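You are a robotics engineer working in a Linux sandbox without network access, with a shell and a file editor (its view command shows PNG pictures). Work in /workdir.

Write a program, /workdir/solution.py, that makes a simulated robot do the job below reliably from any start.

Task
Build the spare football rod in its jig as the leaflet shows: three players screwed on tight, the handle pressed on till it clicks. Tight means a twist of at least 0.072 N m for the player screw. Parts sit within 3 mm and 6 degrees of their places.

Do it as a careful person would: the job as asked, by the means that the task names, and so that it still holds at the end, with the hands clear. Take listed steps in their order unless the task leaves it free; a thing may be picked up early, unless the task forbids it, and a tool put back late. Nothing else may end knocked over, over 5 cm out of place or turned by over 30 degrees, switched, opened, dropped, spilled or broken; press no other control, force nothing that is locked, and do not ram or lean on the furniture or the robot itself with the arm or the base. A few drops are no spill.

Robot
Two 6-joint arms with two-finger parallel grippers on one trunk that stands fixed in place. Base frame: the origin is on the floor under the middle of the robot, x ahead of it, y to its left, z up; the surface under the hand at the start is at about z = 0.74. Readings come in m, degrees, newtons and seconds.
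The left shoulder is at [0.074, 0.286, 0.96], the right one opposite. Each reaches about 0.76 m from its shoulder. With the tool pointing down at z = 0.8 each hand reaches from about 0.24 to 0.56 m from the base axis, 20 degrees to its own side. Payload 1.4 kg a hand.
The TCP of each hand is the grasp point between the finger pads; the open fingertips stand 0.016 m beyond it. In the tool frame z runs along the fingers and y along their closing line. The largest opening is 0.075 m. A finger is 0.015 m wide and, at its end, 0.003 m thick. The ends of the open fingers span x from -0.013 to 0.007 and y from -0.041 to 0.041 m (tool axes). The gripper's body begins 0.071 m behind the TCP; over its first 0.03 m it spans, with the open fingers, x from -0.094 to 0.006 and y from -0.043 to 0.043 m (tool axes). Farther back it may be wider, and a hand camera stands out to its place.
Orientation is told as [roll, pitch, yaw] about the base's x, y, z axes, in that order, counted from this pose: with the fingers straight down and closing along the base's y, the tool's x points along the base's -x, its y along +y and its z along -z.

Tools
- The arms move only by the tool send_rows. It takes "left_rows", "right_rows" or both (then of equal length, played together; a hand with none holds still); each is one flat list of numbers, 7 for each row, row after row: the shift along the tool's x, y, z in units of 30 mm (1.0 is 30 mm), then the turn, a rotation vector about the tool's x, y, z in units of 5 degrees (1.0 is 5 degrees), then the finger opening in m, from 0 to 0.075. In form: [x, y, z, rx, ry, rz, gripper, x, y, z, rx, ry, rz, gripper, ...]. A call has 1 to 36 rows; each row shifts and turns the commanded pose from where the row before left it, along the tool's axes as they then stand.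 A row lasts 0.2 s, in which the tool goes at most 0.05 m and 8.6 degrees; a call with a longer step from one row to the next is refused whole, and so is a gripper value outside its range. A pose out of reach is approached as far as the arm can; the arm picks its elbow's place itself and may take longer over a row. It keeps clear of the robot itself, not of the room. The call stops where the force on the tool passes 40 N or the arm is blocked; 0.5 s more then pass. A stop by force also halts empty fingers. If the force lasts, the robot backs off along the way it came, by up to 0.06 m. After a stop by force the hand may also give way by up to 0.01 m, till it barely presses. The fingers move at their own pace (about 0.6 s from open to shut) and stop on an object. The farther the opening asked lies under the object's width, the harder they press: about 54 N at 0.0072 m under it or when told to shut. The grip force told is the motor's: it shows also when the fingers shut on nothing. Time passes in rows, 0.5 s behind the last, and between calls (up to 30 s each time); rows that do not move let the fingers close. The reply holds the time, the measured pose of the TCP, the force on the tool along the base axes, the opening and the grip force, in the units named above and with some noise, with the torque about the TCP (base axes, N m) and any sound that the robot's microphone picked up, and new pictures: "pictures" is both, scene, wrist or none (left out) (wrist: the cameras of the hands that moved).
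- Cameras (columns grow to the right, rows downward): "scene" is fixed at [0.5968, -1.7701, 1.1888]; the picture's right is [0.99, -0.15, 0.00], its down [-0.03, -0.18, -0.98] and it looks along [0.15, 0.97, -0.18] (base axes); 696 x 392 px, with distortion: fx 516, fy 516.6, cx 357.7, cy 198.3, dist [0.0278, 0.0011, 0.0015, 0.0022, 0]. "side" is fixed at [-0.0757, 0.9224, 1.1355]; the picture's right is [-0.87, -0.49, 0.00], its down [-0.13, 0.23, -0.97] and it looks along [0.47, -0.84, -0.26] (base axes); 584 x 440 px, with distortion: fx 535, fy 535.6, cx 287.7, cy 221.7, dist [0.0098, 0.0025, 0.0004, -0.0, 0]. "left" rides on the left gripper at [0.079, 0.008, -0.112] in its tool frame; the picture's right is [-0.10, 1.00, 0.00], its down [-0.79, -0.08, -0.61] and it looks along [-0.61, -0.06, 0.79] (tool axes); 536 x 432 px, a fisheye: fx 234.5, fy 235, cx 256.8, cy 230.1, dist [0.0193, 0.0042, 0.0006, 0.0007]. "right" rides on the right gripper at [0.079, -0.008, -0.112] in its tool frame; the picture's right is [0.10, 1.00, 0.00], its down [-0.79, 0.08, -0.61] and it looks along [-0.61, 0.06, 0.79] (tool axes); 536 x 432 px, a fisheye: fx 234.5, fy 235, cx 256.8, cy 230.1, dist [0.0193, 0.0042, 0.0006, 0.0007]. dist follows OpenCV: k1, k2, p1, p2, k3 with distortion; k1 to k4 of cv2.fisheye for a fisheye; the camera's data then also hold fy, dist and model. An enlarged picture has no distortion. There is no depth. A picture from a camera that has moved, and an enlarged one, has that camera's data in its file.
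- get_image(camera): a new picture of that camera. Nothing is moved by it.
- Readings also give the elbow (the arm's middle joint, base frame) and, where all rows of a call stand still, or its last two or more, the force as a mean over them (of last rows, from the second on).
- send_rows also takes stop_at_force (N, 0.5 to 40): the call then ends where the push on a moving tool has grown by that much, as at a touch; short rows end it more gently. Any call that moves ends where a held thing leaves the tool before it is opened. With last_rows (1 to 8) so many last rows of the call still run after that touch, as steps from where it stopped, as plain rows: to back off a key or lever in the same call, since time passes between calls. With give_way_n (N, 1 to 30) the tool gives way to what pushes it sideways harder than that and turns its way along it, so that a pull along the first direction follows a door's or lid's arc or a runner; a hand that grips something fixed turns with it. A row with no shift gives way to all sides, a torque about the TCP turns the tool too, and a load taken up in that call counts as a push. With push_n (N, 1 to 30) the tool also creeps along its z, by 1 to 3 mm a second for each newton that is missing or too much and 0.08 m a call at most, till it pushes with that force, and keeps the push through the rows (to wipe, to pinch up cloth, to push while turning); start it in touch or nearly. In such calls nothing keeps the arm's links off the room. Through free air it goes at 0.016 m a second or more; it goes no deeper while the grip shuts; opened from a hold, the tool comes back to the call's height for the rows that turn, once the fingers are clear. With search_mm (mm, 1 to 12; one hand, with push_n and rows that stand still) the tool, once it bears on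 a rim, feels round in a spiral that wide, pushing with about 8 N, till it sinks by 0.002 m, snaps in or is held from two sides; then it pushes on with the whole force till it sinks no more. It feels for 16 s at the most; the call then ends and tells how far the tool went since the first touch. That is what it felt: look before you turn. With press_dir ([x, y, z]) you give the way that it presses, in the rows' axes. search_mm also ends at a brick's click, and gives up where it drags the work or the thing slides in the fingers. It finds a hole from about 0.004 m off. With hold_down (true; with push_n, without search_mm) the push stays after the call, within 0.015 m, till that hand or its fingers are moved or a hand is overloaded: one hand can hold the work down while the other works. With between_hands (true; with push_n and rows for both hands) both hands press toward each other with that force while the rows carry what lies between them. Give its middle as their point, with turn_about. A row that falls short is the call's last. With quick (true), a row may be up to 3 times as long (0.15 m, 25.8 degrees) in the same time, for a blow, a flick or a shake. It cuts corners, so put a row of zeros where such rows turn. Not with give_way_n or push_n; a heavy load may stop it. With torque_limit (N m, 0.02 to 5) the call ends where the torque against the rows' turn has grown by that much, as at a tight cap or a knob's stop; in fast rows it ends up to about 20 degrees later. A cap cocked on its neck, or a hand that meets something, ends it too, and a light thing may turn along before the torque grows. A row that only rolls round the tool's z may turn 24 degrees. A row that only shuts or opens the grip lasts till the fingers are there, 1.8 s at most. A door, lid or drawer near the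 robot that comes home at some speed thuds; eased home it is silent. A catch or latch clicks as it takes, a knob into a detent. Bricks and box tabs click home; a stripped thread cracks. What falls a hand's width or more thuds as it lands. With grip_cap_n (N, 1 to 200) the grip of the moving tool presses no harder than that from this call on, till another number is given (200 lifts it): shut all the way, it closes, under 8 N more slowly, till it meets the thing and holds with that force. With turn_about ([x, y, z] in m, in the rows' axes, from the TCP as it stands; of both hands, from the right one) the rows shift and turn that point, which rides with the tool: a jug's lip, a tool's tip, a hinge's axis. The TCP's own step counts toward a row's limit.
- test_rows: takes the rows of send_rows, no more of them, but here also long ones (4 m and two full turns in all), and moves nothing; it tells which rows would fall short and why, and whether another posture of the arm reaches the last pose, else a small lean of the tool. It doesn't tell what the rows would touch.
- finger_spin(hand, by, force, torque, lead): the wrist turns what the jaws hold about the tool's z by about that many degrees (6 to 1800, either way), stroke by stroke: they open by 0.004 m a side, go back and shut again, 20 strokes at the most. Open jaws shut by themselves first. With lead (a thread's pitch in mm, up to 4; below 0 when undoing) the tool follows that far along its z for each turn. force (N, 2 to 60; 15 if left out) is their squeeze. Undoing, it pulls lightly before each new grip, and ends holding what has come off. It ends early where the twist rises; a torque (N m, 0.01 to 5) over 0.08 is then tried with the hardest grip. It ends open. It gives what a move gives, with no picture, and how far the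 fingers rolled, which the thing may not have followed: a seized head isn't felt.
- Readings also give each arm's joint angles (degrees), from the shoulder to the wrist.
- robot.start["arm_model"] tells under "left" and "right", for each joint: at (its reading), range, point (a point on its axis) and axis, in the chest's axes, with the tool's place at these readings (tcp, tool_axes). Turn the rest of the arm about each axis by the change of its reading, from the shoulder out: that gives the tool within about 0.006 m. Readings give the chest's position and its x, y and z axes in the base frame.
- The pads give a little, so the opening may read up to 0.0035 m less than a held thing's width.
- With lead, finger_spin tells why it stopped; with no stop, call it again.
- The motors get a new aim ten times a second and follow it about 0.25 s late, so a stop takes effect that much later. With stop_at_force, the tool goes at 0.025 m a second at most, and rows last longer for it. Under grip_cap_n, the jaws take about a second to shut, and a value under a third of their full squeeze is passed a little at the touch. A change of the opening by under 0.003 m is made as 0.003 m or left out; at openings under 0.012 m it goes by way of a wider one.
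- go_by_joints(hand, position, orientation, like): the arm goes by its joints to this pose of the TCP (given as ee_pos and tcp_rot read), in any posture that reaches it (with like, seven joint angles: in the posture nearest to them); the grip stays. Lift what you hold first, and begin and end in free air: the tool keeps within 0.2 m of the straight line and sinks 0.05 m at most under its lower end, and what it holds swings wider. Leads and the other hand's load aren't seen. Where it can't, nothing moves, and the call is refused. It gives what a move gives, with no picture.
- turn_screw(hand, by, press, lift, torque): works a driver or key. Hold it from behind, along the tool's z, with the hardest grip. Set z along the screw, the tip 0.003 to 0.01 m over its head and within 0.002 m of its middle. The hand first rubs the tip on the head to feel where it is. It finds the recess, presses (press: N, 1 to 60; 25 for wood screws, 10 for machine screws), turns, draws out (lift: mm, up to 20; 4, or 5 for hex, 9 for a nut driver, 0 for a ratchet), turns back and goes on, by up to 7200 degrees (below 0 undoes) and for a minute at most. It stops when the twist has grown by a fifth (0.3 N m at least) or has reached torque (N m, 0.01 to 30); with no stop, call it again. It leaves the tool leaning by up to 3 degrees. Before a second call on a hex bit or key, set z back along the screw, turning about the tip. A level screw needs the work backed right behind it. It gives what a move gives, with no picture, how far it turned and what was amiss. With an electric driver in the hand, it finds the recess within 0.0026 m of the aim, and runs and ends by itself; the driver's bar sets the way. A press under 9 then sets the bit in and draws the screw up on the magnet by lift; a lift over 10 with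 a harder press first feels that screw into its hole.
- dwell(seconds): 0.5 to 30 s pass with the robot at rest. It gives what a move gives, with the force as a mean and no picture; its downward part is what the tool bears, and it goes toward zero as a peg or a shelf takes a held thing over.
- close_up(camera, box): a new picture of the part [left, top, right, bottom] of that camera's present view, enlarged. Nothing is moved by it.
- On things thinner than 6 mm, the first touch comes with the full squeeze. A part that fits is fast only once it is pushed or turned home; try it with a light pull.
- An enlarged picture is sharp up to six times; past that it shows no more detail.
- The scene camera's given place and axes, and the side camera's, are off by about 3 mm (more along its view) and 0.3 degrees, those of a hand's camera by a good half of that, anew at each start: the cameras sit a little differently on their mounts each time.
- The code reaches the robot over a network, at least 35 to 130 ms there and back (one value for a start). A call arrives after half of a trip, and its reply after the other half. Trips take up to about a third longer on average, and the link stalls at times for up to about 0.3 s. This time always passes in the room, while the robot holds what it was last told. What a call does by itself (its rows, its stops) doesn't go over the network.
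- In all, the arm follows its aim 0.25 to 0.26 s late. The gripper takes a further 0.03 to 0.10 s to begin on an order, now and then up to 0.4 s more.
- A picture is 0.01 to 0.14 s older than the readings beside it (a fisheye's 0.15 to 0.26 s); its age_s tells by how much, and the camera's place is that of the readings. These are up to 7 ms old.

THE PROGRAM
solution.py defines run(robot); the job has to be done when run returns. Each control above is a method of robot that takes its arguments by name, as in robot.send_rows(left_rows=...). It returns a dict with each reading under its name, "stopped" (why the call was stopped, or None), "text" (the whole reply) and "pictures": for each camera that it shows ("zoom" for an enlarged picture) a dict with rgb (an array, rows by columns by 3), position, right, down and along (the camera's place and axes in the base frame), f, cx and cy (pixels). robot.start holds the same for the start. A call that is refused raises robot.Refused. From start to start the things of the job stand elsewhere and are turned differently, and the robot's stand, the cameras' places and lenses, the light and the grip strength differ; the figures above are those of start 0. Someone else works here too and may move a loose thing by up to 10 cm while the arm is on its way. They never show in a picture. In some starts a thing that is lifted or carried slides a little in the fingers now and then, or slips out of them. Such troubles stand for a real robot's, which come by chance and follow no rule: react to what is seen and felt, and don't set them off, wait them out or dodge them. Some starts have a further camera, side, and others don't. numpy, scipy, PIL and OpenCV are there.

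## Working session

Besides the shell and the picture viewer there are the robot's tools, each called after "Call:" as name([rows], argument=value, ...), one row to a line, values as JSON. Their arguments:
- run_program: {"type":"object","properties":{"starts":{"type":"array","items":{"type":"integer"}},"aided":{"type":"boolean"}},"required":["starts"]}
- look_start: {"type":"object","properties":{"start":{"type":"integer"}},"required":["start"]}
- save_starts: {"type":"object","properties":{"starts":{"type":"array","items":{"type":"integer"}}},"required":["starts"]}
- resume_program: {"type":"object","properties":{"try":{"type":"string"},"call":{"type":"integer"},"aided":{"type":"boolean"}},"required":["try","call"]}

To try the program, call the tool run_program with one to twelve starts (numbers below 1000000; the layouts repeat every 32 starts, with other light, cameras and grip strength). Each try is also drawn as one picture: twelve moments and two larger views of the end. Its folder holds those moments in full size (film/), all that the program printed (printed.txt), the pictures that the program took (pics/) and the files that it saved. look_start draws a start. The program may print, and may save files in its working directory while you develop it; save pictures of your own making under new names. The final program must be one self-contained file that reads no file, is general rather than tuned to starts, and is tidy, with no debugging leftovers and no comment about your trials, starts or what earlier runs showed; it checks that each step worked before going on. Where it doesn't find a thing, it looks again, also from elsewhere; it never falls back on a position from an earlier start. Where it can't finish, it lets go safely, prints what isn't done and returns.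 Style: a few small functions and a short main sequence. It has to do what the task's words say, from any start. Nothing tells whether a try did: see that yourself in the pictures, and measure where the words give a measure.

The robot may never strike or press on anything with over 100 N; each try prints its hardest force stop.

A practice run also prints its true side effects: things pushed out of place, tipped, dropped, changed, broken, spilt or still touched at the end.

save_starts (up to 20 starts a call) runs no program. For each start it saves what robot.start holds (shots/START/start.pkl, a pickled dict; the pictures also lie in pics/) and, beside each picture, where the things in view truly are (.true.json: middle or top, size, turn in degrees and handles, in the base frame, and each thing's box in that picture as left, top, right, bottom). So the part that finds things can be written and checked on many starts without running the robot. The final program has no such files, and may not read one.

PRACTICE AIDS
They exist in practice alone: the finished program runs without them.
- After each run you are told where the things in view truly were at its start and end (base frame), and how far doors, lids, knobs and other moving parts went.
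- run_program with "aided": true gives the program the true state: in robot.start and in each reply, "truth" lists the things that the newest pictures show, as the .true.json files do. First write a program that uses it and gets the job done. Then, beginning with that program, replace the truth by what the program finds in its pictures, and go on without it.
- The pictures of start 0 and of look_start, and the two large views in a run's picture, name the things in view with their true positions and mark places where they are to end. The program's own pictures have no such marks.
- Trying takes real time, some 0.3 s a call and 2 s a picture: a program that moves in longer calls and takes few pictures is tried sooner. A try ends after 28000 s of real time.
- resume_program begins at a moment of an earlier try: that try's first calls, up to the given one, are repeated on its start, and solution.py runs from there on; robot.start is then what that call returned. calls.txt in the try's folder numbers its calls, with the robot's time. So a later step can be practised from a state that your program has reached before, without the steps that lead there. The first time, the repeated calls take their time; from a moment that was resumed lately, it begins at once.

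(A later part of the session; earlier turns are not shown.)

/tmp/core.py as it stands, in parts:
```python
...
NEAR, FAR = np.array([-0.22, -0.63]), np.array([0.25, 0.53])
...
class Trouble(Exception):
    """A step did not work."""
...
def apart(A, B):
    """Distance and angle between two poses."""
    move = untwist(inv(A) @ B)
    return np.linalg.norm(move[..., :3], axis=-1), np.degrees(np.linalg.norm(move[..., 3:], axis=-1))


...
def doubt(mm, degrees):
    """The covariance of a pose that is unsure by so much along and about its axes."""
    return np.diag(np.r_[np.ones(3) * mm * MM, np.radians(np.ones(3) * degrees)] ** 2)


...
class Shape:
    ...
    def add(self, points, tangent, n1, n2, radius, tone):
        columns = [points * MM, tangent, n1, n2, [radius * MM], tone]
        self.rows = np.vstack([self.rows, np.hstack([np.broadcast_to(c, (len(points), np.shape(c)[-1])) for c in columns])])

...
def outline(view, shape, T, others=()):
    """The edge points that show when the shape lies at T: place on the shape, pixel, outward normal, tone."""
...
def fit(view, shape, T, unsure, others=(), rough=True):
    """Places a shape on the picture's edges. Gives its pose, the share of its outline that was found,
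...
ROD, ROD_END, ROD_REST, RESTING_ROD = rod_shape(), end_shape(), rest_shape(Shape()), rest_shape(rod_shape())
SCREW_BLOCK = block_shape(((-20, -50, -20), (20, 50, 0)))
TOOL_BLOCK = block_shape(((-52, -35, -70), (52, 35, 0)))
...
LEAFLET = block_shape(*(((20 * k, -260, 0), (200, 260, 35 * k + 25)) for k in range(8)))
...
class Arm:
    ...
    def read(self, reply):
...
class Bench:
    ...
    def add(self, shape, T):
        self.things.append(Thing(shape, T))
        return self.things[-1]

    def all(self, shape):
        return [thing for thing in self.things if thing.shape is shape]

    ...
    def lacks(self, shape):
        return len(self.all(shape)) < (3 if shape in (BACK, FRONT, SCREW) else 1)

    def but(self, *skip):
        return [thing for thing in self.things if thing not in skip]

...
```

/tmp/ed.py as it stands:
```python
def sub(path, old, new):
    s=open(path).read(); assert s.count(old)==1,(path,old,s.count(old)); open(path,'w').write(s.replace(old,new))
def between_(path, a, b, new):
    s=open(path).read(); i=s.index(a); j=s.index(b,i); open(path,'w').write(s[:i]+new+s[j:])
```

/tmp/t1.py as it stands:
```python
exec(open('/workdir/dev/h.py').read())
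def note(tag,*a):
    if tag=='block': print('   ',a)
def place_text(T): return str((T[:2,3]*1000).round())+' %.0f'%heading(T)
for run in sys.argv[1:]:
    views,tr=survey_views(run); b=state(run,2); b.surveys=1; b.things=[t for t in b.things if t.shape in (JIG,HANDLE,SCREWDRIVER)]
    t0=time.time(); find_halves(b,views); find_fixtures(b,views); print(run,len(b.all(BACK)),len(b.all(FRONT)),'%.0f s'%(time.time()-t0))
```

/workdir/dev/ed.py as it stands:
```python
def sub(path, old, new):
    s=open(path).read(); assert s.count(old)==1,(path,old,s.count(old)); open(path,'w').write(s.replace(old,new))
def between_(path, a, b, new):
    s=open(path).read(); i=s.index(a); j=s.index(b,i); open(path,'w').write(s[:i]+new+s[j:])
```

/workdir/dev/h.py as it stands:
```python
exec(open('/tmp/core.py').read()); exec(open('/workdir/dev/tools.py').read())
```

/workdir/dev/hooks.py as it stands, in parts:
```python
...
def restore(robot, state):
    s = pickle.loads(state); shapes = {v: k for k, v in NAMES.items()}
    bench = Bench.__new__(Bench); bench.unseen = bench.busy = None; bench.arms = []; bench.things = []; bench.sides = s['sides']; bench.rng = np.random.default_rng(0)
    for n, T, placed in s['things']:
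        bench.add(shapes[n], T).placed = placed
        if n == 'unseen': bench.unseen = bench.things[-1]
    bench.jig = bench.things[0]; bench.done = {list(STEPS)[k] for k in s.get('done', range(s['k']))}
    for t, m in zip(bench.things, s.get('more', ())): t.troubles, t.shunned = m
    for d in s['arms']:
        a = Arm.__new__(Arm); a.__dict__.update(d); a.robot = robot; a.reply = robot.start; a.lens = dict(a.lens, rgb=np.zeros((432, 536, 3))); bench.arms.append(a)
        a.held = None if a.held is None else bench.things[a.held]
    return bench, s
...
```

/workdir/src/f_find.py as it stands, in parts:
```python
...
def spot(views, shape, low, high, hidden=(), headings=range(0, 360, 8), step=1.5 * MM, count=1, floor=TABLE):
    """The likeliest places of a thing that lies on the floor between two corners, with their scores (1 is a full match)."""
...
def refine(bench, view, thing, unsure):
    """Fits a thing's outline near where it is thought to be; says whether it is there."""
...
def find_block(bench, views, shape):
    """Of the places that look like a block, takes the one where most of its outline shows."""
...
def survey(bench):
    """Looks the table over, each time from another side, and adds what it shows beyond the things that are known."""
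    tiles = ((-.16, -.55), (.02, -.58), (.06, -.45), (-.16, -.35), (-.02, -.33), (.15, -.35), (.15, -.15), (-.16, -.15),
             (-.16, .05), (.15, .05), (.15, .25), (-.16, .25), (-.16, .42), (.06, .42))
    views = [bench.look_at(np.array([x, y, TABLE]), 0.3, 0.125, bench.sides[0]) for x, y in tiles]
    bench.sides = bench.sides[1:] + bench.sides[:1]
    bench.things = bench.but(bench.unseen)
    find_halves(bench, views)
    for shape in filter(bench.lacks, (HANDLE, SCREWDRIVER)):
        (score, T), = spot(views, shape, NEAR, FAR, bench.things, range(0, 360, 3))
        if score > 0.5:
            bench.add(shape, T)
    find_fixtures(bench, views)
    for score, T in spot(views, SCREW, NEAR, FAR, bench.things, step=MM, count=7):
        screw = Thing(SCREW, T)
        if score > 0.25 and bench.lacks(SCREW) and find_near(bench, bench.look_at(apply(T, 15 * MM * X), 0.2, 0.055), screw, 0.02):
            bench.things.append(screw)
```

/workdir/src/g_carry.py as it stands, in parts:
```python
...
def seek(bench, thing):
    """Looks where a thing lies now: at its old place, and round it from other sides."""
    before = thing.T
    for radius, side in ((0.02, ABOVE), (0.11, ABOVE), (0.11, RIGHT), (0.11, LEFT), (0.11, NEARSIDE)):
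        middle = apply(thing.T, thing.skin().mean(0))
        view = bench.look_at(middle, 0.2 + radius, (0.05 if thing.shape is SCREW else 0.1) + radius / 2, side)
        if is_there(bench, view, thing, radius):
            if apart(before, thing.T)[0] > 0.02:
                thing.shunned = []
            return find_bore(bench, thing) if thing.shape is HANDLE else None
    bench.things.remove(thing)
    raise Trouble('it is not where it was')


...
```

```bash
cd /workdir; cat > /tmp/e.py <<'E'
exec(open('/workdir/dev/ed.py').read())
between_('src/f_find.py','def find_block','def find_on_board','''def find_block(bench, views, shape):
    """Of the places that look like a block, takes the one where most of its outline shows in the three best views."""
    found = []
    for headings in ((0,), (90,), range(0, 180, 3)):
        for _, T in spot(views, shape, NEAR, FAR, bench.things, headings, count=3):
            best = sorted(views, key=lambda view: len(outline(view, shape, T, bench.things)[0]))[-3:]
            fits = [fit(view, shape, T, doubt((10, 10, 1), (0.5, 0.5, 5)), bench.things)[:2] for view in best]
            found.append((np.mean([share for _, share in fits]), max(fits[::-1], key=lambda f: f[1])[0]))
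    share, T = max(found, key=lambda f: f[0])
    note('block', place_text(T), share, sorted((float(round(f[0], 2)), place_text(f[1])) for f in found)[::-1][1:6])
    if share > 0.75 - 0.1 * bench.surveys:
        bench.add(shape, T)


def find_fixtures(bench, views):
    """Finds the rod in its rest, the leaflet behind it, and the tools' blocks."""
    if bench.lacks(LEAFLET):
        (_, T), = spot(views, RESTING_ROD, np.array([0.05, -0.15]), np.array([0.25, 0.25]), bench.things, np.arange(75, 105, 0.5))
        bench.add(RESTING_ROD, T)
        (_, T), = spot(views, LEAFLET, np.array([T[0, 3] + 0.03, 0]), np.array([0.3, 0.06]), bench.things, range(-16, 17))
        bench.add(LEAFLET, T)
    for shape in filter(bench.lacks, (TOOL_BLOCK, SCREW_BLOCK)):
        find_block(bench, views, shape)


''')
E
python3 /tmp/e.py; ./build.sh; python3 /tmp/t1.py 032_start0 032_start1 032_start2 032_start3 032_start4 032_start10
```

```text
    ('[  54. -481.] -0', np.float64(0.9864864864864865), [(0.99, '[  54. -481.] -0'), (0.58, '[  38. -497.] 90'), (0.51, '[  73. -497.] 90'), (0.44, '[ -75. -319.] 90'), (0.42, '[  66. -499.] 90')])
    ('[ -62. -331.] -0', np.float64(1.0), [(1.0, '[ -62. -331.] -0'), (0.41, '[ -62. -277.] 0'), (0.38, '[ -92. -363.] 90'), (0.37, '[ -62. -367.] -0'), (0.36, '[ -62. -267.] -180')])
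032_start0 3 3 12 s
    ('[  53. -487.] -0', np.float64(0.979591836734694), [(0.98, '[  53. -487.] -0'), (0.76, '[  38. -497.] 90'), (0.63, '[  73. -501.] 90'), (0.53, '[  53. -487.] -0'), (0.46, '[  53. -487.] 180')])
    ('[ -62. -336.] -0', np.float64(0.9843975468975469), [(0.98, '[ -62. -336.] -0'), (0.44, '[ -33. -371.] 91'), (0.41, '[ -61. -355.] 180'), (0.38, '[ -62. -364.] -0'), (0.26, '[ -31. -304.] 90')])
032_start1 3 3 13 s
    ('[  53. -485.] -0', np.float64(1.0), [(1.0, '[  53. -485.] -0'), (0.74, '[  38. -497.] 90'), (0.58, '[  74. -500.] 90'), (0.45, '[ -75. -319.] 90'), (0.37, '[ -75. -319.] 90')])
    ('[ -62. -333.] -0', np.float64(1.0), [(1.0, '[ -62. -333.] -0'), (0.54, '[ -60. -310.] -180'), (0.44, '[ -62. -354.] -0'), (0.35, '[ -91. -364.] 90'), (0.35, '[ -62. -278.] 0')])
032_start2 3 3 13 s
    ('[  55. -479.] -0', np.float64(0.946898484926654), [(0.95, '[  55. -479.] -0'), (0.62, '[  36. -464.] 90'), (0.53, '[  70. -464.] 90'), (0.42, '[ -75. -320.] 90'), (0.32, '[  52. -418.] 1')])
    ('[ -62. -330.] -0', np.float64(0.9576719576719577), [(0.96, '[ -62. -330.] -0'), (0.36, '[ -62. -359.] -0'), (0.29, '[ -92. -363.] 92'), (0.29, '[ -32. -300.] 90'), (0.24, '[ -90. -300.] 90')])
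032_start3 3 3 12 s
    ('[  53. -486.] -0', np.float64(0.988262910798122), [(0.99, '[  53. -486.] -0'), (0.59, '[  53. -486.] -0'), (0.51, '[ -75. -319.] 90'), (0.51, '[  36. -503.] 90'), (0.48, '[ -75. -319.] 90')])
    ('[ -62. -331.] 0', np.float64(1.0), [(1.0, '[ -62. -331.] 0'), (0.54, '[ -61. -283.] 180'), (0.47, '[ -61. -283.] -0'), (0.47, '[  54. -471.] 90'), (0.47, '[  54. -471.] 90')])
032_start4 3 3 13 s
    ('[  50. -487.] -0', np.float64(0.9810874704491725), [(0.98, '[  50. -487.] -0'), (0.62, '[  50. -487.] -0'), (0.61, '[  38. -497.] 90'), (0.53, '[  38. -497.] 90'), (0.42, '[ -75. -325.] 90')])
    ('[ -60. -330.] 0', np.float64(1.0), [(1.0, '[ -60. -330.] 0'), (0.39, '[ -95. -300.] 90'), (0.38, '[ -95. -367.] 90'), (0.32, '[ -30. -300.] 90'), (0.29, '[ -59. -390.] 1')])
032_start10 3 3 12 s
```

```bash
cd /workdir; cat > /tmp/e.py <<'E'
exec(open('/workdir/dev/ed.py').read())
sub('src/f_find.py',"""    bench.sides = bench.sides[1:] + bench.sides[:1]
    bench.things = bench.but(bench.unseen)
""","""    bench.sides, bench.surveys = bench.sides[1:] + bench.sides[:1], bench.surveys + 1
    bench.things = bench.but(bench.unseen)
""")
sub('src/f_find.py',"""    find_fixtures(bench, views)
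    for score""","""    find_fixtures(bench, views)
    if bench.lacks(TOOL_BLOCK) or bench.lacks(SCREW_BLOCK):
        bench.things.append(bench.unseen)
        raise Trouble("the tools' blocks were not found")
    for score""")
sub('src/f_find.py',"""    note('block', place_text(T), share, sorted((float(round(f[0], 2)), place_text(f[1])) for f in found)[::-1][1:6])
""","""    note('block', place_text(T), share)
""")
sub('src/g_carry.py',"""                thing.shunned = []
            return find_bore""","""                thing.shunned = []
            for block in bench.all(SCREW_BLOCK) + bench.all(TOOL_BLOCK):
                if apart(block.T, thing.T)[0] < 0.15:
                    refine(bench, view, block, doubt((4, 4, 0.5), (0.2, 0.2, 0.5)))
            return find_bore""")
sub('dev/hooks.py',"bench.rng = np.random.default_rng(0)\n","bench.rng = np.random.default_rng(0); bench.surveys = 1\n")
sub('dev/tools.py',"bench.rng = np.random.default_rng(0)\n","bench.rng = np.random.default_rng(0); bench.surveys = 1\n")
E
python3 /tmp/e.py; ./build.sh dev/hooks.py; cat dev/t_plan.py
```

```text
exec(open('/workdir/dev/h.py').read())
class R: pass
for n in (3,5,7,9,10,11):
    L=load(f'/workdir/runs/014_start{n}/log.pkl'); V=[r['view'] for r in L]
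    rb=R(); rb.start=pickle.load(open(f'/workdir/shots/{n}/start.pkl','rb')); b=Bench(rb)
    for a in b.arms: a.error=[r for r in L if r['hand']==a.hand][-1]['error']; a.fix=lambda v:0
    it=iter(V); b.look_at=lambda *x:(b.arms[0],next(it))
    for s,T in survey(b)[:3]: b.add(SCREW,T)
    pickle.dump(([( [k for k,v in SHAPES.items() if v is t.shape][0],t.T) for t in b.things],[a.error for a in b.arms]),open(f'/tmp/lay{n}.pkl','wb'))
    print(n,len(b.all(BACK)),len(b.all(FRONT)))
    for sh in (BACK,FRONT):
      for t,y in zip(sorted(b.all(sh),key=lambda t:-t.T[1,3]),NESTS):
        t0=time.time()
        try:
            arm,k,place,direct=plan(b,t,shift(y=y)[None]); g=GRIPS[sh]
            print('  ',mm(t.T)[[0,1,5]],arm.hand,(g.poses[k][:3,3]*1000).round(),Rotation.from_matrix(g.poses[k][:3,:3]@DOWN).as_euler('yxz',degrees=True).round(),g.openings[k].round(3),direct or mm(place)[[0,1,5]],round(time.time()-t0,1))
        except Trouble as e: print('  ',mm(t.T),e)
        t.T=shift(y=y)
      b.all(ROD)[0].T=turn(Z,90)
```

Call:
run_program(starts=[0,1,3,4,5,10], aided=true)

```text
start 0: the program ran to its end; ended at 982 s after 576 calls; force stops 0; side effects: rod screw1 is still touched; picture: runs/033_start0/film.png
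truly, at the start (base frame, m): drilled steel rod middle [0.651, 0.099, 0.762], turned 90.0 degrees; player back half middle [0.334, 0.304, 0.749], turned -5.0 degrees; player front half middle [0.36, -0.09, 0.747], turned -23.0 degrees; player back half middle [0.346, 0.144, 0.749], turned 101.0 degrees; player front half middle [0.631, -0.278, 0.747], turned 2.0 degrees; player back half middle [0.348, 0.067, 0.749], turned -78.0 degrees; player front half middle [0.373, -0.443, 0.747], turned 83.0 degrees; player screw middle [0.344, -0.223, 0.743], turned -136.0 degrees; player screw middle [0.288, -0.232, 0.743], turned -94.0 degrees; player screw middle [0.339, -0.278, 0.743], turned 148.0 degrees; rod handle middle [0.548, -0.288, 0.756], turned -107.0 degrees; screw block middle [0.435, -0.29, 0.75], turned -90.0 degrees; electric cross screwdriver middle [0.55, -0.441, 0.899], turned 0.0 degrees; electric cross screwdriver shaft middle [0.55, -0.44, 0.795], turned to -0.0 degrees (shut 0.0, open 360.0); tool block middle [0.55, -0.44, 0.775], turned 0.0 degrees
truly, at the end (base frame, m): drilled steel rod middle [0.495, 0.01, 0.784], turned 3.0 degrees; player back half middle [0.474, 0.23, 0.779], turned -90.0 degrees; player front half middle [0.475, 0.23, 0.791], turned -90.0 degrees; player back half middle [0.475, 0.04, 0.779], turned -90.0 degrees; player front half middle [0.475, 0.039, 0.791], turned -90.0 degrees; player back half middle [0.475, -0.15, 0.779], turned -90.0 degrees; player front half middle [0.475, -0.15, 0.791], turned -90.0 degrees; player screw middle [0.329, -0.218, 0.844], turned 162.0 degrees; player screw middle [0.288, -0.232, 0.743], turned -94.0 degrees; player screw middle [0.494, 0.23, 0.791], turned -120.0 degrees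; rod handle middle [0.548, -0.288, 0.756], turned -107.0 degrees; screw block middle [0.435, -0.29, 0.75], turned -90.0 degrees; electric cross screwdriver middle [0.55, -0.441, 0.899], turned 0.0 degrees; way bar (green end pushed in: it drives in; red: o middle [0.55, -0.446, 0.848], slid to 0.005 (shut -0.005, open 0.005); electric cross screwdriver shaft middle [0.55, -0.44, 0.795], turned to -0.0 degrees (shut 0.0, open 360.0); tool block middle [0.55, -0.44, 0.775], turned 0.0 degrees
truly, parts that move: electric cross screwdriver shaft turns from 0 (shut) to 360 (open) degrees: -0 at the start, -0 to -0 on the way, -0 at the end; way bar (green end pushed in: it drives in; red: o slides from -5 (shut) to 5 (open) mm: 5 at the start, 5 to 5 on the way, 5 at the end
the left front half: it is not where it was
setting the left screw: a pose is out of reach
setting the left screw: a pose is out of reach
freeing the hands: a pose is out of reach
freeing the hands: a pose is out of reach
freeing the hands: a pose is out of reach
setting the left screw: it is not where it was
setting the left screw: a pose is out of reach
freeing the hands: no clear way was found
freeing the hands: no clear way was found
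freeing the hands: no clear way was found
setting the left screw: no clear way was found
freeing the hands: no clear way was found
freeing the hands: no clear way was found
freeing the hands: no clear way was found
setting the left screw: no grip was found for it
freeing the hands: no clear way was found
freeing the hands: no clear way was found
freeing the hands: no clear way was found
setting the left screw: no arm can look there
freeing the hands: no clear way was found
freeing the hands: no clear way was found
freeing the hands: no clear way was found
setting the left screw: no grip was found for it
freeing the hands: no clear way was found
freeing the hands: no clear way was found
freeing the hands: no clear way was found
taking the hands clear: no clear way was found
taking the hands clear: no clear way was found
taking the hands clear: no clear way was found
Not done: setting the left screw, setting the right screw, setting the middle screw, tightening the left screw, tightening the right screw, tightening the middle screw, the handle.

start 1: the program ran to its end; ended at 413 s after 283 calls; force stops 0; side effects: none; picture: runs/033_start1/film.png
truly, at the start (base frame, m): drilled steel rod middle [0.632, 0.296, 0.762], turned 95.0 degrees; player back half middle [0.354, 0.423, 0.749], turned 157.0 degrees; player front half middle [0.304, -0.02, 0.747], turned 162.0 degrees; player back half middle [0.333, 0.276, 0.749], turned -153.0 degrees; player front half middle [0.382, -0.03, 0.747], turned 179.0 degrees; player back half middle [0.355, 0.115, 0.749], turned -135.0 degrees; player front half middle [0.355, -0.252, 0.747], turned -176.0 degrees; player screw middle [0.316, -0.123, 0.743], turned -150.0 degrees; rod handle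 middle [0.528, -0.181, 0.756], turned -71.0 degrees; screw block middle [0.435, -0.14, 0.75], turned -90.0 degrees; electric cross screwdriver middle [0.55, -0.291, 0.899], turned 0.0 degrees; way bar (green end pushed in: it drives in; red: o middle [0.55, -0.296, 0.848], slid to 0.005 (shut -0.005, open 0.005); electric cross screwdriver shaft middle [0.55, -0.29, 0.795], turned to -0.0 degrees (shut 0.0, open 360.0); rod rest middle [0.632, 0.296, 0.751], turned -85.0 degrees; tool block middle [0.55, -0.29, 0.775], turned 0.0 degrees
truly, at the end (base frame, m): drilled steel rod middle [0.632, 0.296, 0.762], turned 95.0 degrees; player back half middle [0.475, 0.19, 0.779], turned -90.0 degrees; player front half middle [0.304, -0.02, 0.747], turned 162.0 degrees; player back half middle [0.475, 0.38, 0.779], turned -90.0 degrees; player front half middle [0.382, -0.03, 0.747], turned 179.0 degrees; player back half middle [0.475, 0.0, 0.779], turned -90.0 degrees; player front half middle [0.355, -0.252, 0.747], turned -176.0 degrees; player screw middle [0.599, -0.102, 0.743], turned 177.0 degrees; player screw middle [0.578, -0.019, 0.743], turned 26.0 degrees; player screw middle [0.316, -0.123, 0.743], turned -150.0 degrees; rod handle middle [0.528, -0.181, 0.756], turned -71.0 degrees; cross screwdriver middle [0.48, 0.545, 0.755], turned 0.0 degrees; electric cross screwdriver middle [0.55, -0.291, 0.899], turned 0.0 degrees; way bar (green end pushed in: it drives in; red: o middle [0.55, -0.296, 0.848], slid to 0.005 (shut -0.005, open 0.005); electric cross screwdriver shaft middle [0.55, -0.29, 0.795], turned to -0.0 degrees (shut 0.0, open 360.0)
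truly, parts that move: way bar (green end pushed in: it drives in; red: o slides from -5 (shut) to 5 (open) mm: 5 at the start, 5 to 5 on the way, 5 at the end; electric cross screwdriver shaft turns from 0 (shut) to 360 (open) degrees: -0 at the start, -0 to -0 on the way, -0 at the end
making way for the rod: no arm can look there
making way for the rod: no arm can look there
making way for the rod: no arm can look there
making way for the rod: no arm can look there
making way for the rod: no arm can look there
making way for the rod: no arm can look there
making way for the rod: no arm can look there
making way for the rod: no arm can look there
Not done: making way for the rod, the rod, the left front half, the right front half, the middle front half, setting the left screw, setting the right screw, setting the middle screw, tightening the left screw, tightening the right screw, tightening the middle screw, the handle.

start 3: the program ran to its end; ended at 5715 s after 3961 calls; force stops 0; side effects: none; picture: runs/033_start3/film.png
truly, at the start (base frame, m): drilled steel rod middle [0.58, 0.068, 0.762], turned 92.0 degrees; player back half middle [0.253, 0.509, 0.749], turned -171.0 degrees; player front half middle [0.298, -0.001, 0.747], turned 83.0 degrees; player back half middle [0.292, 0.311, 0.749], turned -18.0 degrees; player front half middle [0.293, -0.204, 0.747], turned 65.0 degrees; player back half middle [0.332, 0.117, 0.749], turned -177.0 degrees; player front half middle [0.355, -0.404, 0.747], turned -106.0 degrees; player screw middle [0.285, -0.12, 0.743], turned 143.0 degrees; player screw middle [0.257, -0.32, 0.743], turned 117.0 degrees; player screw middle [0.337, -0.304, 0.743], turned 166.0 degrees;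 rod handle middle [0.516, -0.234, 0.756], turned -95.0 degrees; screw block middle [0.385, -0.24, 0.75], turned -90.0 degrees; electric cross screwdriver middle [0.5, -0.391, 0.899], turned 0.0 degrees; way bar (green end pushed in: it drives in; red: o middle [0.5, -0.396, 0.848], slid to 0.005 (shut -0.005, open 0.005); electric cross screwdriver shaft middle [0.5, -0.39, 0.795], turned to -0.0 degrees (shut 0.0, open 360.0); tool block middle [0.5, -0.39, 0.775], turned 0.0 degrees
truly, at the end (base frame, m): drilled steel rod middle [0.445, 0.059, 0.784], turned 8.0 degrees; player back half middle [0.425, 0.09, 0.779], turned -90.0 degrees; player front half middle [0.426, 0.279, 0.791], turned -91.0 degrees; player back half middle [0.425, 0.28, 0.779], turned -90.0 degrees; player front half middle [0.425, 0.09, 0.791], turned -90.0 degrees; player back half middle [0.425, -0.1, 0.779], turned -90.0 degrees; player front half middle [0.425, -0.101, 0.791], turned -91.0 degrees; player screw middle [0.445, 0.28, 0.786], turned -107.0 degrees; player screw middle [0.445, -0.1, 0.786], turned -145.0 degrees; player screw middle [0.445, 0.09, 0.791], turned -22.0 degrees; rod handle middle [0.516, -0.234, 0.756], turned -95.0 degrees; cross screwdriver middle [0.408, 0.484, 0.755], turned -17.0 degrees; electric cross screwdriver middle [0.503, -0.388, 0.899], turned -16.0 degrees; way bar (green end pushed in: it drives in; red: o middle [0.5, -0.393, 0.849], slid to 0.005 (shut -0.005, open 0.005); electric cross screwdriver shaft middle [0.5, -0.39, 0.795], turned to 0.0 degrees (shut 0.0, open 360.0); tool block middle [0.5, -0.39, 0.775], turned 0.0 degrees
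truly, parts that move: way bar (green end pushed in: it drives in; red: o slides from -5 (shut) to 5 (open) mm: 5 at the start, 5 to 5 on the way, 5 at the end; electric cross screwdriver shaft turns from 0 (shut) to 360 (open) degrees: -0 at the start, -0 to -0 on the way, 0 at the end
the right back half: it is not where it was
setting the left screw: a pose is out of reach
setting the left screw: the player is not in its nest
setting the left screw: the player is not in its nest
tightening the right screw: it did not get tight
tightening the right screw: it did not get tight
tightening the right screw: it did not get tight
tightening the right screw: it did not get tight
tightening the right screw: it did not get tight
tightening the right screw: it did not get tight
tightening the right screw: it did not get tight
tightening the right screw: it did not get tight
Not done: tightening the right screw, tightening the middle screw, the handle.

start 4: the program ran to its end; ended at 441 s after 264 calls; force stops 0; side effects: none; picture: runs/033_start4/film.png
truly, at the start (base frame, m): drilled steel rod middle [0.649, 0.127, 0.762], turned 89.0 degrees; player back half middle [0.333, 0.453, 0.749], turned 18.0 degrees; player front half middle [0.361, 0.015, 0.747], turned -109.0 degrees; player back half middle [0.313, 0.296, 0.749], turned 20.0 degrees; player front half middle [0.331, -0.149, 0.747], turned -177.0 degrees; player back half middle [0.349, 0.136, 0.749], turned -110.0 degrees; player front half middle [0.428, -0.367, 0.747], turned -142.0 degrees; player screw middle [0.54, -0.326, 0.743], turned 71.0 degrees; rod handle middle [0.554, -0.236, 0.756], turned -64.0 degrees; screw block middle [0.435, -0.24, 0.75], turned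 -90.0 degrees; cross screwdriver middle [0.505, 0.474, 0.755], turned -11.0 degrees; electric cross screwdriver middle [0.55, -0.391, 0.899], turned 0.0 degrees; way bar (green end pushed in: it drives in; red: o middle [0.55, -0.395, 0.848], slid to 0.005 (shut -0.005, open 0.005); electric cross screwdriver shaft middle [0.55, -0.39, 0.795], turned to -0.0 degrees (shut 0.0, open 360.0); tool block middle [0.55, -0.39, 0.775], turned 0.0 degrees
truly, at the end (base frame, m): drilled steel rod middle [0.649, 0.127, 0.762], turned 5.0 degrees; player back half middle [0.475, -0.1, 0.779], turned -90.0 degrees; player front half middle [0.361, 0.015, 0.747], turned -109.0 degrees; player back half middle [0.475, 0.09, 0.779], turned -90.0 degrees; player front half middle [0.331, -0.149, 0.747], turned -177.0 degrees; player back half middle [0.475, 0.28, 0.779], turned -90.0 degrees; player front half middle [0.428, -0.367, 0.747], turned -142.0 degrees; player screw middle [0.626, -0.251, 0.743], turned -7.0 degrees; player screw middle [0.579, -0.079, 0.743], turned 26.0 degrees; player screw middle [0.54, -0.326, 0.743], turned 71.0 degrees; rod handle middle [0.554, -0.23, 0.756], turned -90.0 degrees; electric cross screwdriver middle [0.55, -0.391, 0.899], turned 0.0 degrees; cross screwdriver middle [0.505, 0.474, 0.755], turned -11.0 degrees; way bar (green end pushed in: it drives in; red: o middle [0.55, -0.395, 0.848], slid to 0.005 (shut -0.005, open 0.005); electric cross screwdriver shaft middle [0.55, -0.39, 0.795], turned to -0.0 degrees (shut 0.0, open 360.0); screw block middle [0.435, -0.24, 0.75], turned -90.0 degrees
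truly, parts that move: way bar (green end pushed in: it drives in; red: o slides from -5 (shut) to 5 (open) mm: 5 at the start, 5 to 5 on the way, 5 at the end; electric cross screwdriver shaft turns from 0 (shut) to 360 (open) degrees: -0 at the start, -0 to -0 on the way, -0 at the end
the rod: it is not where it was
the rod: the rod is not where it was
the rod: the rod is not where it was
the rod: the rod is not where it was
the rod: the rod is not where it was
the rod: the rod is not where it was
the rod: the rod is not where it was
the rod: the rod is not where it was
Not done: the rod, the left front half, the right front half, the middle front half, setting the left screw, setting the right screw, setting the middle screw, tightening the left screw, tightening the right screw, tightening the middle screw, the handle.

start 5: the program ran to its end; ended at 444 s after 308 calls; force stops 0; side effects: none; picture: runs/033_start5/film.png
truly, at the start (base frame, m): drilled steel rod middle [0.621, 0.259, 0.762], turned 95.0 degrees; player back half middle [0.35, 0.586, 0.749], turned 162.0 degrees; player front half middle [0.336, 0.13, 0.747], turned 2.0 degrees; player back half middle [0.357, 0.413, 0.749], turned -37.0 degrees; player front half middle [0.355, -0.022, 0.747], turned 19.0 degrees; player back half middle [0.345, 0.286, 0.749], turned 159.0 degrees; player front half middle [0.647, -0.137, 0.747], turned 78.0 degrees; player screw middle [0.348, -0.198, 0.743], turned 120.0 degrees; player screw middle [0.482, -0.019, 0.743], turned -110.0 degrees; player screw middle [0.424, -0.169, 0.743], turned 177.0 degrees; rod handle middle [0.51, -0.123, 0.756], turned -98.0 degrees; screw block middle [0.435, -0.09, 0.75], turned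 -90.0 degrees; electric cross screwdriver middle [0.55, -0.241, 0.899], turned 0.0 degrees; way bar (green end pushed in: it drives in; red: o middle [0.55, -0.246, 0.848], slid to 0.005 (shut -0.005, open 0.005); electric cross screwdriver shaft middle [0.55, -0.24, 0.795], turned to -0.0 degrees (shut 0.0, open 360.0); tool block middle [0.55, -0.24, 0.775], turned 0.0 degrees
truly, at the end (base frame, m): drilled steel rod middle [0.621, 0.259, 0.762], turned 95.0 degrees; player back half middle [0.475, 0.24, 0.779], turned -90.0 degrees; player front half middle [0.336, 0.13, 0.747], turned 2.0 degrees; player back half middle [0.475, 0.43, 0.779], turned -90.0 degrees; player front half middle [0.355, -0.022, 0.747], turned 19.0 degrees; player back half middle [0.475, 0.05, 0.779], turned -90.0 degrees; player front half middle [0.647, -0.137, 0.747], turned 78.0 degrees; player screw middle [0.348, -0.198, 0.743], turned 120.0 degrees; player screw middle [0.328, -0.08, 0.743], turned 177.0 degrees; player screw middle [0.424, -0.169, 0.743], turned 177.0 degrees; rod handle middle [0.51, -0.123, 0.756], turned -98.0 degrees; cross screwdriver middle [0.509, 0.637, 0.755], turned -10.0 degrees; electric cross screwdriver middle [0.55, -0.241, 0.899], turned 0.0 degrees
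truly, parts that move: way bar (green end pushed in: it drives in; red: o slides from -5 (shut) to 5 (open) mm: 5 at the start, 5 to 5 on the way, 5 at the end; electric cross screwdriver shaft turns from 0 (shut) to 360 (open) degrees: -0 at the start, -0 to -0 on the way, -0 at the end
the right back half: it is not where it was
making way for the rod: no arm can look there
making way for the rod: no arm can look there
making way for the rod: no arm can look there
making way for the rod: no arm can look there
making way for the rod: no arm can look there
making way for the rod: no arm can look there
making way for the rod: no arm can look there
making way for the rod: no arm can look there
Not done: making way for the rod, the rod, the left front half, the right front half, the middle front half, setting the left screw, setting the right screw, setting the middle screw, tightening the left screw, tightening the right screw, tightening the middle screw, the handle.

start 10: the program ran to its end; ended at 904 s after 584 calls; force stops 0; side effects: none; picture: runs/033_start10/film.png
truly, at the start (base frame, m): drilled steel rod middle [0.674, 0.071, 0.762], turned 91.0 degrees; player back half middle [0.467, 0.413, 0.749], turned -75.0 degrees; player front half middle [0.383, -0.037, 0.747], turned -143.0 degrees; player back half middle [0.417, 0.281, 0.749], turned 17.0 degrees; player front half middle [0.405, -0.215, 0.747], turned -6.0 degrees; player back half middle [0.406, 0.089, 0.749], turned -151.0 degrees; player front half middle [0.468, -0.379, 0.747], turned 116.0 degrees; player screw middle [0.617, -0.13, 0.743], turned -178.0 degrees; player screw middle [0.488, -0.316, 0.743], turned -121.0 degrees; player screw middle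 [0.35, -0.177, 0.743], turned 140.0 degrees; rod handle middle [0.601, -0.274, 0.756], turned -93.0 degrees; screw block middle [0.485, -0.24, 0.75], turned -90.0 degrees; electric cross screwdriver middle [0.6, -0.391, 0.899], turned 0.0 degrees; way bar (green end pushed in: it drives in; red: o middle [0.6, -0.396, 0.848], slid to 0.005 (shut -0.005, open 0.005); electric cross screwdriver shaft middle [0.6, -0.39, 0.795], turned to -0.0 degrees (shut 0.0, open 360.0); tool block middle [0.6, -0.39, 0.775], turned 0.0 degrees
truly, at the end (base frame, m): drilled steel rod middle [0.545, 0.06, 0.784], turned 177.0 degrees; player back half middle [0.525, 0.09, 0.779], turned -90.0 degrees; player front half middle [0.525, 0.28, 0.791], turned -90.0 degrees; player back half middle [0.525, 0.28, 0.779], turned -90.0 degrees; player front half middle [0.526, -0.102, 0.791], turned -91.0 degrees; player back half middle [0.525, -0.1, 0.779], turned -89.0 degrees; player front half middle [0.525, 0.09, 0.791], turned -91.0 degrees; player screw middle [0.617, -0.13, 0.743], turned -178.0 degrees; player screw middle [0.535, -0.075, 0.785], turned 139.0 degrees; player screw middle [0.545, 0.28, 0.791], turned 132.0 degrees; rod handle middle [0.601, -0.274, 0.756], turned -93.0 degrees; electric cross screwdriver middle [0.6, -0.391, 0.899], turned 0.0 degrees; way bar (green end pushed in: it drives in; red: o middle [0.6, -0.396, 0.848], slid to 0.005 (shut -0.005, open 0.005); screw block middle [0.485, -0.24, 0.75], turned -90.0 degrees
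truly, parts that move: way bar (green end pushed in: it drives in; red: o slides from -5 (shut) to 5 (open) mm: 5 at the start, 5 to 5 on the way, 5 at the end; electric cross screwdriver shaft turns from 0 (shut) to 360 (open) degrees: -0 at the start, -0 to -0 on the way, -0 at the end
setting the right screw: no grip was found for it
setting the right screw: no grip was found for it
setting the right screw: no grip was found for it
setting the right screw: no grip was found for it
setting the right screw: no grip was found for it
setting the right screw: no grip was found for it
setting the right screw: no screw stands in the hole
setting the right screw: the fingers did not shut on it
Not done: setting the right screw, setting the middle screw, tightening the left screw, tightening the right screw, tightening the middle screw, the handle.
```

```bash
cd /workdir; cat n.sh; grep -E "STEP|TROUBLE" runs/033_start0/notes.txt | head -30; W=170 ./n.sh 033_start0 330 520 "fix jig" | head -90
```

```text
#!/bin/bash
# n.sh RUN FROM TO [grep -v pattern]: notes between two call numbers
awk -v a=$2 -v b=$3 '{n=substr($1,2)+0; if(n>=a && n<=b) print}' /workdir/runs/$1/notes.txt | grep -v "${4:-fix jig}" | cut -c1-${W:-140}
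[0] STEP 0 finding the jig clock 0.0 0.0
[34] STEP 1 finding the parts clock 35.2 57.9
[89] STEP 2 the left back half clock 159.5 170.3
[118] STEP 3 the right back half clock 214.4 177.1
[152] STEP 4 the middle back half clock 228.5 265.8
[200] STEP 5 making way for the rod clock 339.6 273.1
[200] STEP 6 the rod clock 339.6 273.1
[252] STEP 7 the left front half clock 425.1 362.7
[284] TROUBLE the left front half it is not where it was
[287] STEP 107 the left front half clock 488.8 475.1
[315] STEP 8 the right front half clock 529.8 475.1
[363] STEP 9 the middle front half clock 536.0 597.6
[415] STEP 10 setting the left screw clock 672.3 642.2
[439] TROUBLE setting the left screw a pose is out of reach
[447] STEP 110 setting the left screw clock 680.7 726.8
[476] TROUBLE setting the left screw a pose is out of reach
[477] TROUBLE freeing the hands a pose is out of reach
[478] TROUBLE freeing the hands a pose is out of reach
[479] TROUBLE freeing the hands a pose is out of reach
[479] STEP 210 setting the left screw clock 753.4 793.0
[498] TROUBLE setting the left screw it is not where it was
[499] STEP 310 setting the left screw clock 833.0 804.0
[538] TROUBLE setting the left screw a pose is out of reach
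[538] TROUBLE freeing the hands no clear way was found
[538] TROUBLE freeing the hands no clear way was found
[538] TROUBLE freeing the hands no clear way was found
[538] STEP 410 setting the left screw clock 839.2 899.1
[545] TROUBLE setting the left screw no clear way was found
[548] TROUBLE freeing the hands no clear way was found
[548] TROUBLE freeing the hands no clear way was found
[330] width 0.0291
[342] v80 refine front 0.84 (-144.3 -469.9 -45.0 | -0.6 -0.8 -119.9) moved [ 2.1 -3.7 -1.  -0.6 -0.8  0.1]
[342] PLAN 0.0 right front (-144.3 -469.9 -45.0 | -0.6 -0.8 -119.9) grip (-18.4 0.0 21.5 | 0.0 -5.0 0.0) 0.046 to (0.0 -190.0 0.0 | 0.0 0.0 0.0) True
[346] v81 refine front 0.96 (-143.4 -471.0 -43.6 | -0.2 -0.4 -120.0) moved [ 0.5  1.3  1.3  0.4  0.5 -0.2]
[348] v82 refine front 0.95 (-143.1 -470.1 -44.1 | -0.1 -0.4 -119.8) moved [-1.  -0.2 -0.5  0.1 -0.1  0.3]
[349] grip off [-1.  -0.9 -0.2  0.1  0.6  0.5] q [-26.  28. 124.  27.  -6.  92.]
[350] width 0.0291
[355] v83 refine front 0.94 (1.4 -192.7 30.4 | 0.7 -0.0 -0.5) moved [ 1.  -0.   1.2  0.7  0.1  0.3]
[355] seen 0 [ 0.3 -0.3 30.8  0.9  0.2 -0.1] astray 20.6
[357] v84 refine front 0.85 (-1.2 -188.9 10.5 | 0.5 0.1 0.4) moved [-0.1  0.3  0.2  0.3  0.   0.2]
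[357] seen 1 [-0.5 -0.3 11.   0.4  0.  -0. ] astray 7.4
[359] v85 refine front 0.92 (0.4 -189.7 -0.1 | 0.3 0.2 0.0) moved [ 0.1  0.1  0.1  0.   0.  -0. ]
[359] seen 2 [ 0.5 -0.1 -0.1  0.3  0.2 -0. ] astray 0.5
[363] v86 refine front 0.89 (0.4 -190.3 0.4 | 0.0 0.2 -0.3) moved [ 0.4 -0.3  0.4  0.   0.2 -0.3]
[363] END [ 0.4 -0.3  0.4  0.   0.2 -0.3] astray 0.7
[363] STEP 9 the middle front half clock 536.0 597.6
[366] v87 refine front 0.88 (136.2 -297.7 -45.8 | 0.0 0.5 92.0) moved [ 0.9 -2.1 -1.8  0.   0.5  4. ]
[366] PLAN 14.1 right front (136.2 -297.7 -45.8 | 0.0 0.5 92.0) grip (-2.5 6.8 28.0 | 0.0 -25.0 -90.0) 0.055 to (-140.0 10.0 -44.0 | 0.0 0.0 60.0) False
[370] v88 refine front 0.95 (136.1 -298.8 -44.0 | -0.0 0.4 92.5) moved [-1.1  0.2  1.9 -0.  -0.1  0.6]
[374] v89 refine front 0.95 (135.4 -298.0 -45.3 | 0.1 0.5 92.6) moved [ 0.8  0.6 -1.3  0.1  0.1  0.1]
[379] grip off [-0.4  0.2 -0.7  0.5  0.1 -0.1] q [ 5. 63. 58. 32. -3. -0.]
[380] width 0.0377
[392] v90 refine front 0.84 (-145.2 8.5 -44.7 | -0.1 1.3 59.4) moved [-3.9  3.7 -0.7 -0.1  1.3 -0.6]
[392] PLAN 0.5 left front (-145.2 8.5 -44.7 | -0.1 1.3 59.4) grip (-19.8 0.0 21.8 | 0.0 -10.0 0.0) 0.046 to (0.0 0.0 0.0 | 0.0 0.0 0.0) True
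[398] v91 refine front 0.87 (-143.3 8.3 -42.3 | 0.1 -0.2 59.2) moved [ 0.8 -1.7  2.4  0.2 -1.4 -0.3]
[400] v92 refine front 0.83 (-143.8 8.2 -42.5 | 0.3 -0.3 59.2) moved [-0.4  0.4 -0.1  0.1 -0.1  0. ]
[401] grip off [-0.3  0.6  0.1  0.  -0.1  0.4] q [ -41.   41.  100.   43.    9. -101.]
[402] width 0.0291
[407] v93 refine front 0.86 (-0.4 1.5 28.6 | 0.7 1.0 1.1) moved [ 0.   0.5 -0.2  0.6  0.9  0.5]
[407] seen 0 [-1.6  2.5 27.8  0.9  1.1  0.9] astray 19.1
[409] v94 refine front 0.85 (-0.5 1.1 10.7 | -0.0 0.0 0.2) moved [ 0.2 -0.4  0.4  0.  -0.   0.1]
[409] seen 1 [ 0.3  1.1 11.2  0.1 -0.1  0.2] astray 8.7
[411] v95 refine front 0.89 (-0.4 -0.3 0.3 | -0.3 0.3 0.1) moved [ 0.1 -0.   0.3  0.   0.1  0. ]
[411] seen 2 [-0.4 -0.2  0.5 -0.3  0.2  0.2] astray 0.5
[415] v96 refine front 0.85 (-0.3 -0.5 0.3 | 0.2 0.4 -0.3) moved [-0.3 -0.5  0.3  0.2  0.4 -0.3]
[415] END [-0.3 -0.5  0.3  0.2  0.4 -0.3] astray 0.6
[415] STEP 10 setting the left screw clock 672.3 642.2
[420] v97 near screw 0.85 (-161.1 -333.1 -39.2 | -0.0 4.3 76.0) moved [-1.3 -0.8 -0.1  0.   0.   0. ]
[420] v97 refine sblock 1.00 (-61.6 -330.6 -24.5 | -0.1 -0.0 -0.0) moved [ 0.6  0.3  0.  -0.  -0.   0. ]
[420] PLAN 0.0 right screw (-161.1 -333.1 -39.2 | -0.0 4.3 76.0) grip (-1.7 0.0 11.7 | 0.0 39.3 180.0) 0.021 to (0.0 190.0 45.0 | 135.0 90.0 0.0) True
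[424] v98 near screw 0.92 (-160.6 -332.1 -39.2 | -0.0 4.3 76.0) moved [ 1.1 -0.2  0.1  0.   0.   0. ]
[428] v99 near screw 0.91 (-160.6 -333.1 -39.2 | -0.0 4.3 76.0) moved [-1.  -0.2 -0.1  0.   0.   0. ]
[431] grip off [ 0.8 -0.2 -1.7 -0.   1.2  0.7] q [-28.  37. 134.  17.  34.  72.]
[432] width 0.0077
[439] v100 refine screw 0.62 (-3.9 189.0 52.8 | -177.8 88.3 47.4) moved [ 2.2  1.  -1.  -0.   2.7  0. ]
[439] v100 refine front 0.58 (-0.1 189.2 0.4 | -0.3 0.2 -0.1) moved [-0.1 -0.8  0.4 -0.3  0.2 -0.1]
[439] tip [-5.  -0.5  3.6] hold (-4.9 -1.0 12.1 | -180.0 -43.3 -0.1)
[439] TROUBLE setting the left screw a pose is out of reach
[447] STEP 110 setting the left screw clock 680.7 726.8
[454] v101 near screw 0.92 (-154.0 44.1 -39.2 | 0.0 4.3 -26.0) moved [ 0.9 -3.5  0.1 -0.3 -0.   4. ]
[454] PLAN 0.2 right screw (-154.0 44.1 -39.2 | 0.0 4.3 -26.0) grip (-1.7 0.0 11.7 | 0.0 39.3 180.0) 0.021 to (0.0 190.0 45.0 | 135.0 90.0 0.0) True
[462] v102 near screw 0.93 (-153.5 44.6 -39.2 | 0.0 4.3 -26.0) moved [ 0.2  0.7  0.   0.   0.  -0. ]
[464] v103 near screw 0.95 (-154.0 45.1 -39.2 | 0.0 4.3 -26.0) moved [-0.7  0.2 -0.1  0.   0.   0. ]
[466] grip off [ 3.2  0.4 -3.7  0.2 -0.   0.3] q [ 71.  65.  69.  49. -36. -83.]
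[467] width 0.0076
[472] v104 refine screw 0.74 (-2.2 189.4 58.5 | 133.8 84.6 -1.2) moved [ 1.6  0.   0.2 -0.   3.9  4.1]
[472] v104 refine front 0.62 (-0.1 189.5 0.3 | -0.1 -0.0 -0.0) moved [-0.1 -0.5  0.3 -0.1 -0.  -0. ]
[472] tip [ 1.9 -0.7 11.8] hold (-5.2 -0.0 10.6 | -176.4 -43.1 -5.5)
[473] peck 0 [-0.8 -1.1 -4.2 -0.4  0.5 -0.1] miss [-0.5 -0.7 -4.3]
[474] sway 0 [  0.5   0.4 -10.7  -0.3   0.5  -0.1]
[475] deep [  0.5  -1.2 -17.   -0.6   0.5  -0.3]
[476] TROUBLE setting the left screw a pose is out of reach
[477] TROUBLE freeing the hands a pose is out of reach
[478] TROUBLE freeing the hands a pose is out of reach
[479] TROUBLE freeing the hands a pose is out of reach
[479] STEP 210 setting the left screw clock 753.4 793.0
[486] v105 near screw 0.00 (35.2 170.0 -39.2 | 0.0 4.4 -180.0) moved [  61.4  -20.    35.2  132.    -0.  -122.4]
[489] v106 near screw 0.15 (136.8 191.7 -39.2 | -0.0 4.4 100.0) moved [ 61.4   1.7 136.8 -78.8 -61.3  73.1]
[489] v106 near screw 0.38 (-55.9 284.9 -9.2 | -0.0 4.3 12.0) moved [ 31.4  94.9 -55.9  -9.7 -85.3   9. ]
[492] v107 near screw 0.16 (131.1 219.3 -39.2 | -0.0 4.4 -80.0) moved [ 61.4  29.3 131.1  63.6 -70.3 -59. ]
[492] v107 near screw 0.42 (-55.1 282.4 -9.2 | 0.0 4.3 168.0) moved [  31.4   92.4  -55.1 -125.2  -12.2  116.1]
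[495] v108 near screw 0.09 (136.4 94.6 -39.2 | 0.0 4.3 -104.0) moved [ 61.4 -95.4 136.4  81.8 -59.2 -75.8]
[495] v108 near screw 0.33 (52.4 266.7 -9.2 | -0.0 4.3 108.0) moved [ 31.4  76.7  52.4 -84.8 -57.1  78.6]
[498] v109 near screw 0.22 (129.6 220.8 -39.2 | -0.0 4.4 -80.0) moved [ 61.4  30.8 129.6  63.6 -70.3 -59. ]
[498] v109 near screw 0.38 (27.1 257.4 -9.2 | -0.0 4.3 20.0) moved [ 31.4  67.4  27.1 -16.1 -84.7  14.9]
[498] TROUBLE setting the left screw it is not where it was
[499] STEP 310 setting the left screw clock 833.0 804.0
[504] v110 near screw 0.88 (-137.8 -269.1 -39.2 | 0.0 4.3 156.0) moved [-0.5 -0.2 -0.   0.   0.   0. ]
[504] v110 refine sblock 1.00 (-60.8 -329.8 -24.5 | -0.1 0.0 -0.0) moved [0.8 0.8 0.  0.  0.  0. ]
[504] PLAN 10.9 right screw (-137.8 -269.1 -39.2 | 0.0 4.3 156.0) grip (1.1 0.0 11.3 | 0.0 4.4 180.0) 0.025 to (-122.5 -247.0 -39.2 | 0.0 4.3 -60.0) False
[508] v111 near screw 0.89 (-136.3 -270.5 -39.2 | 0.0 4.4 152.0) moved [-2.   0.7 -0.2  0.3  0.  -4. ]
[510] v112 near screw 0.89 (-137.3 -270.5 -39.2 | 0.0 4.4 152.0) moved [0.9 0.5 0.1 0.  0.  0. ]
[511] grip off [-0.1  0.8 -1.2 -0.4  0.5  0. ] q [  9.  33. 119.  27.  -1.  35.]
[512] width 0.0077
```

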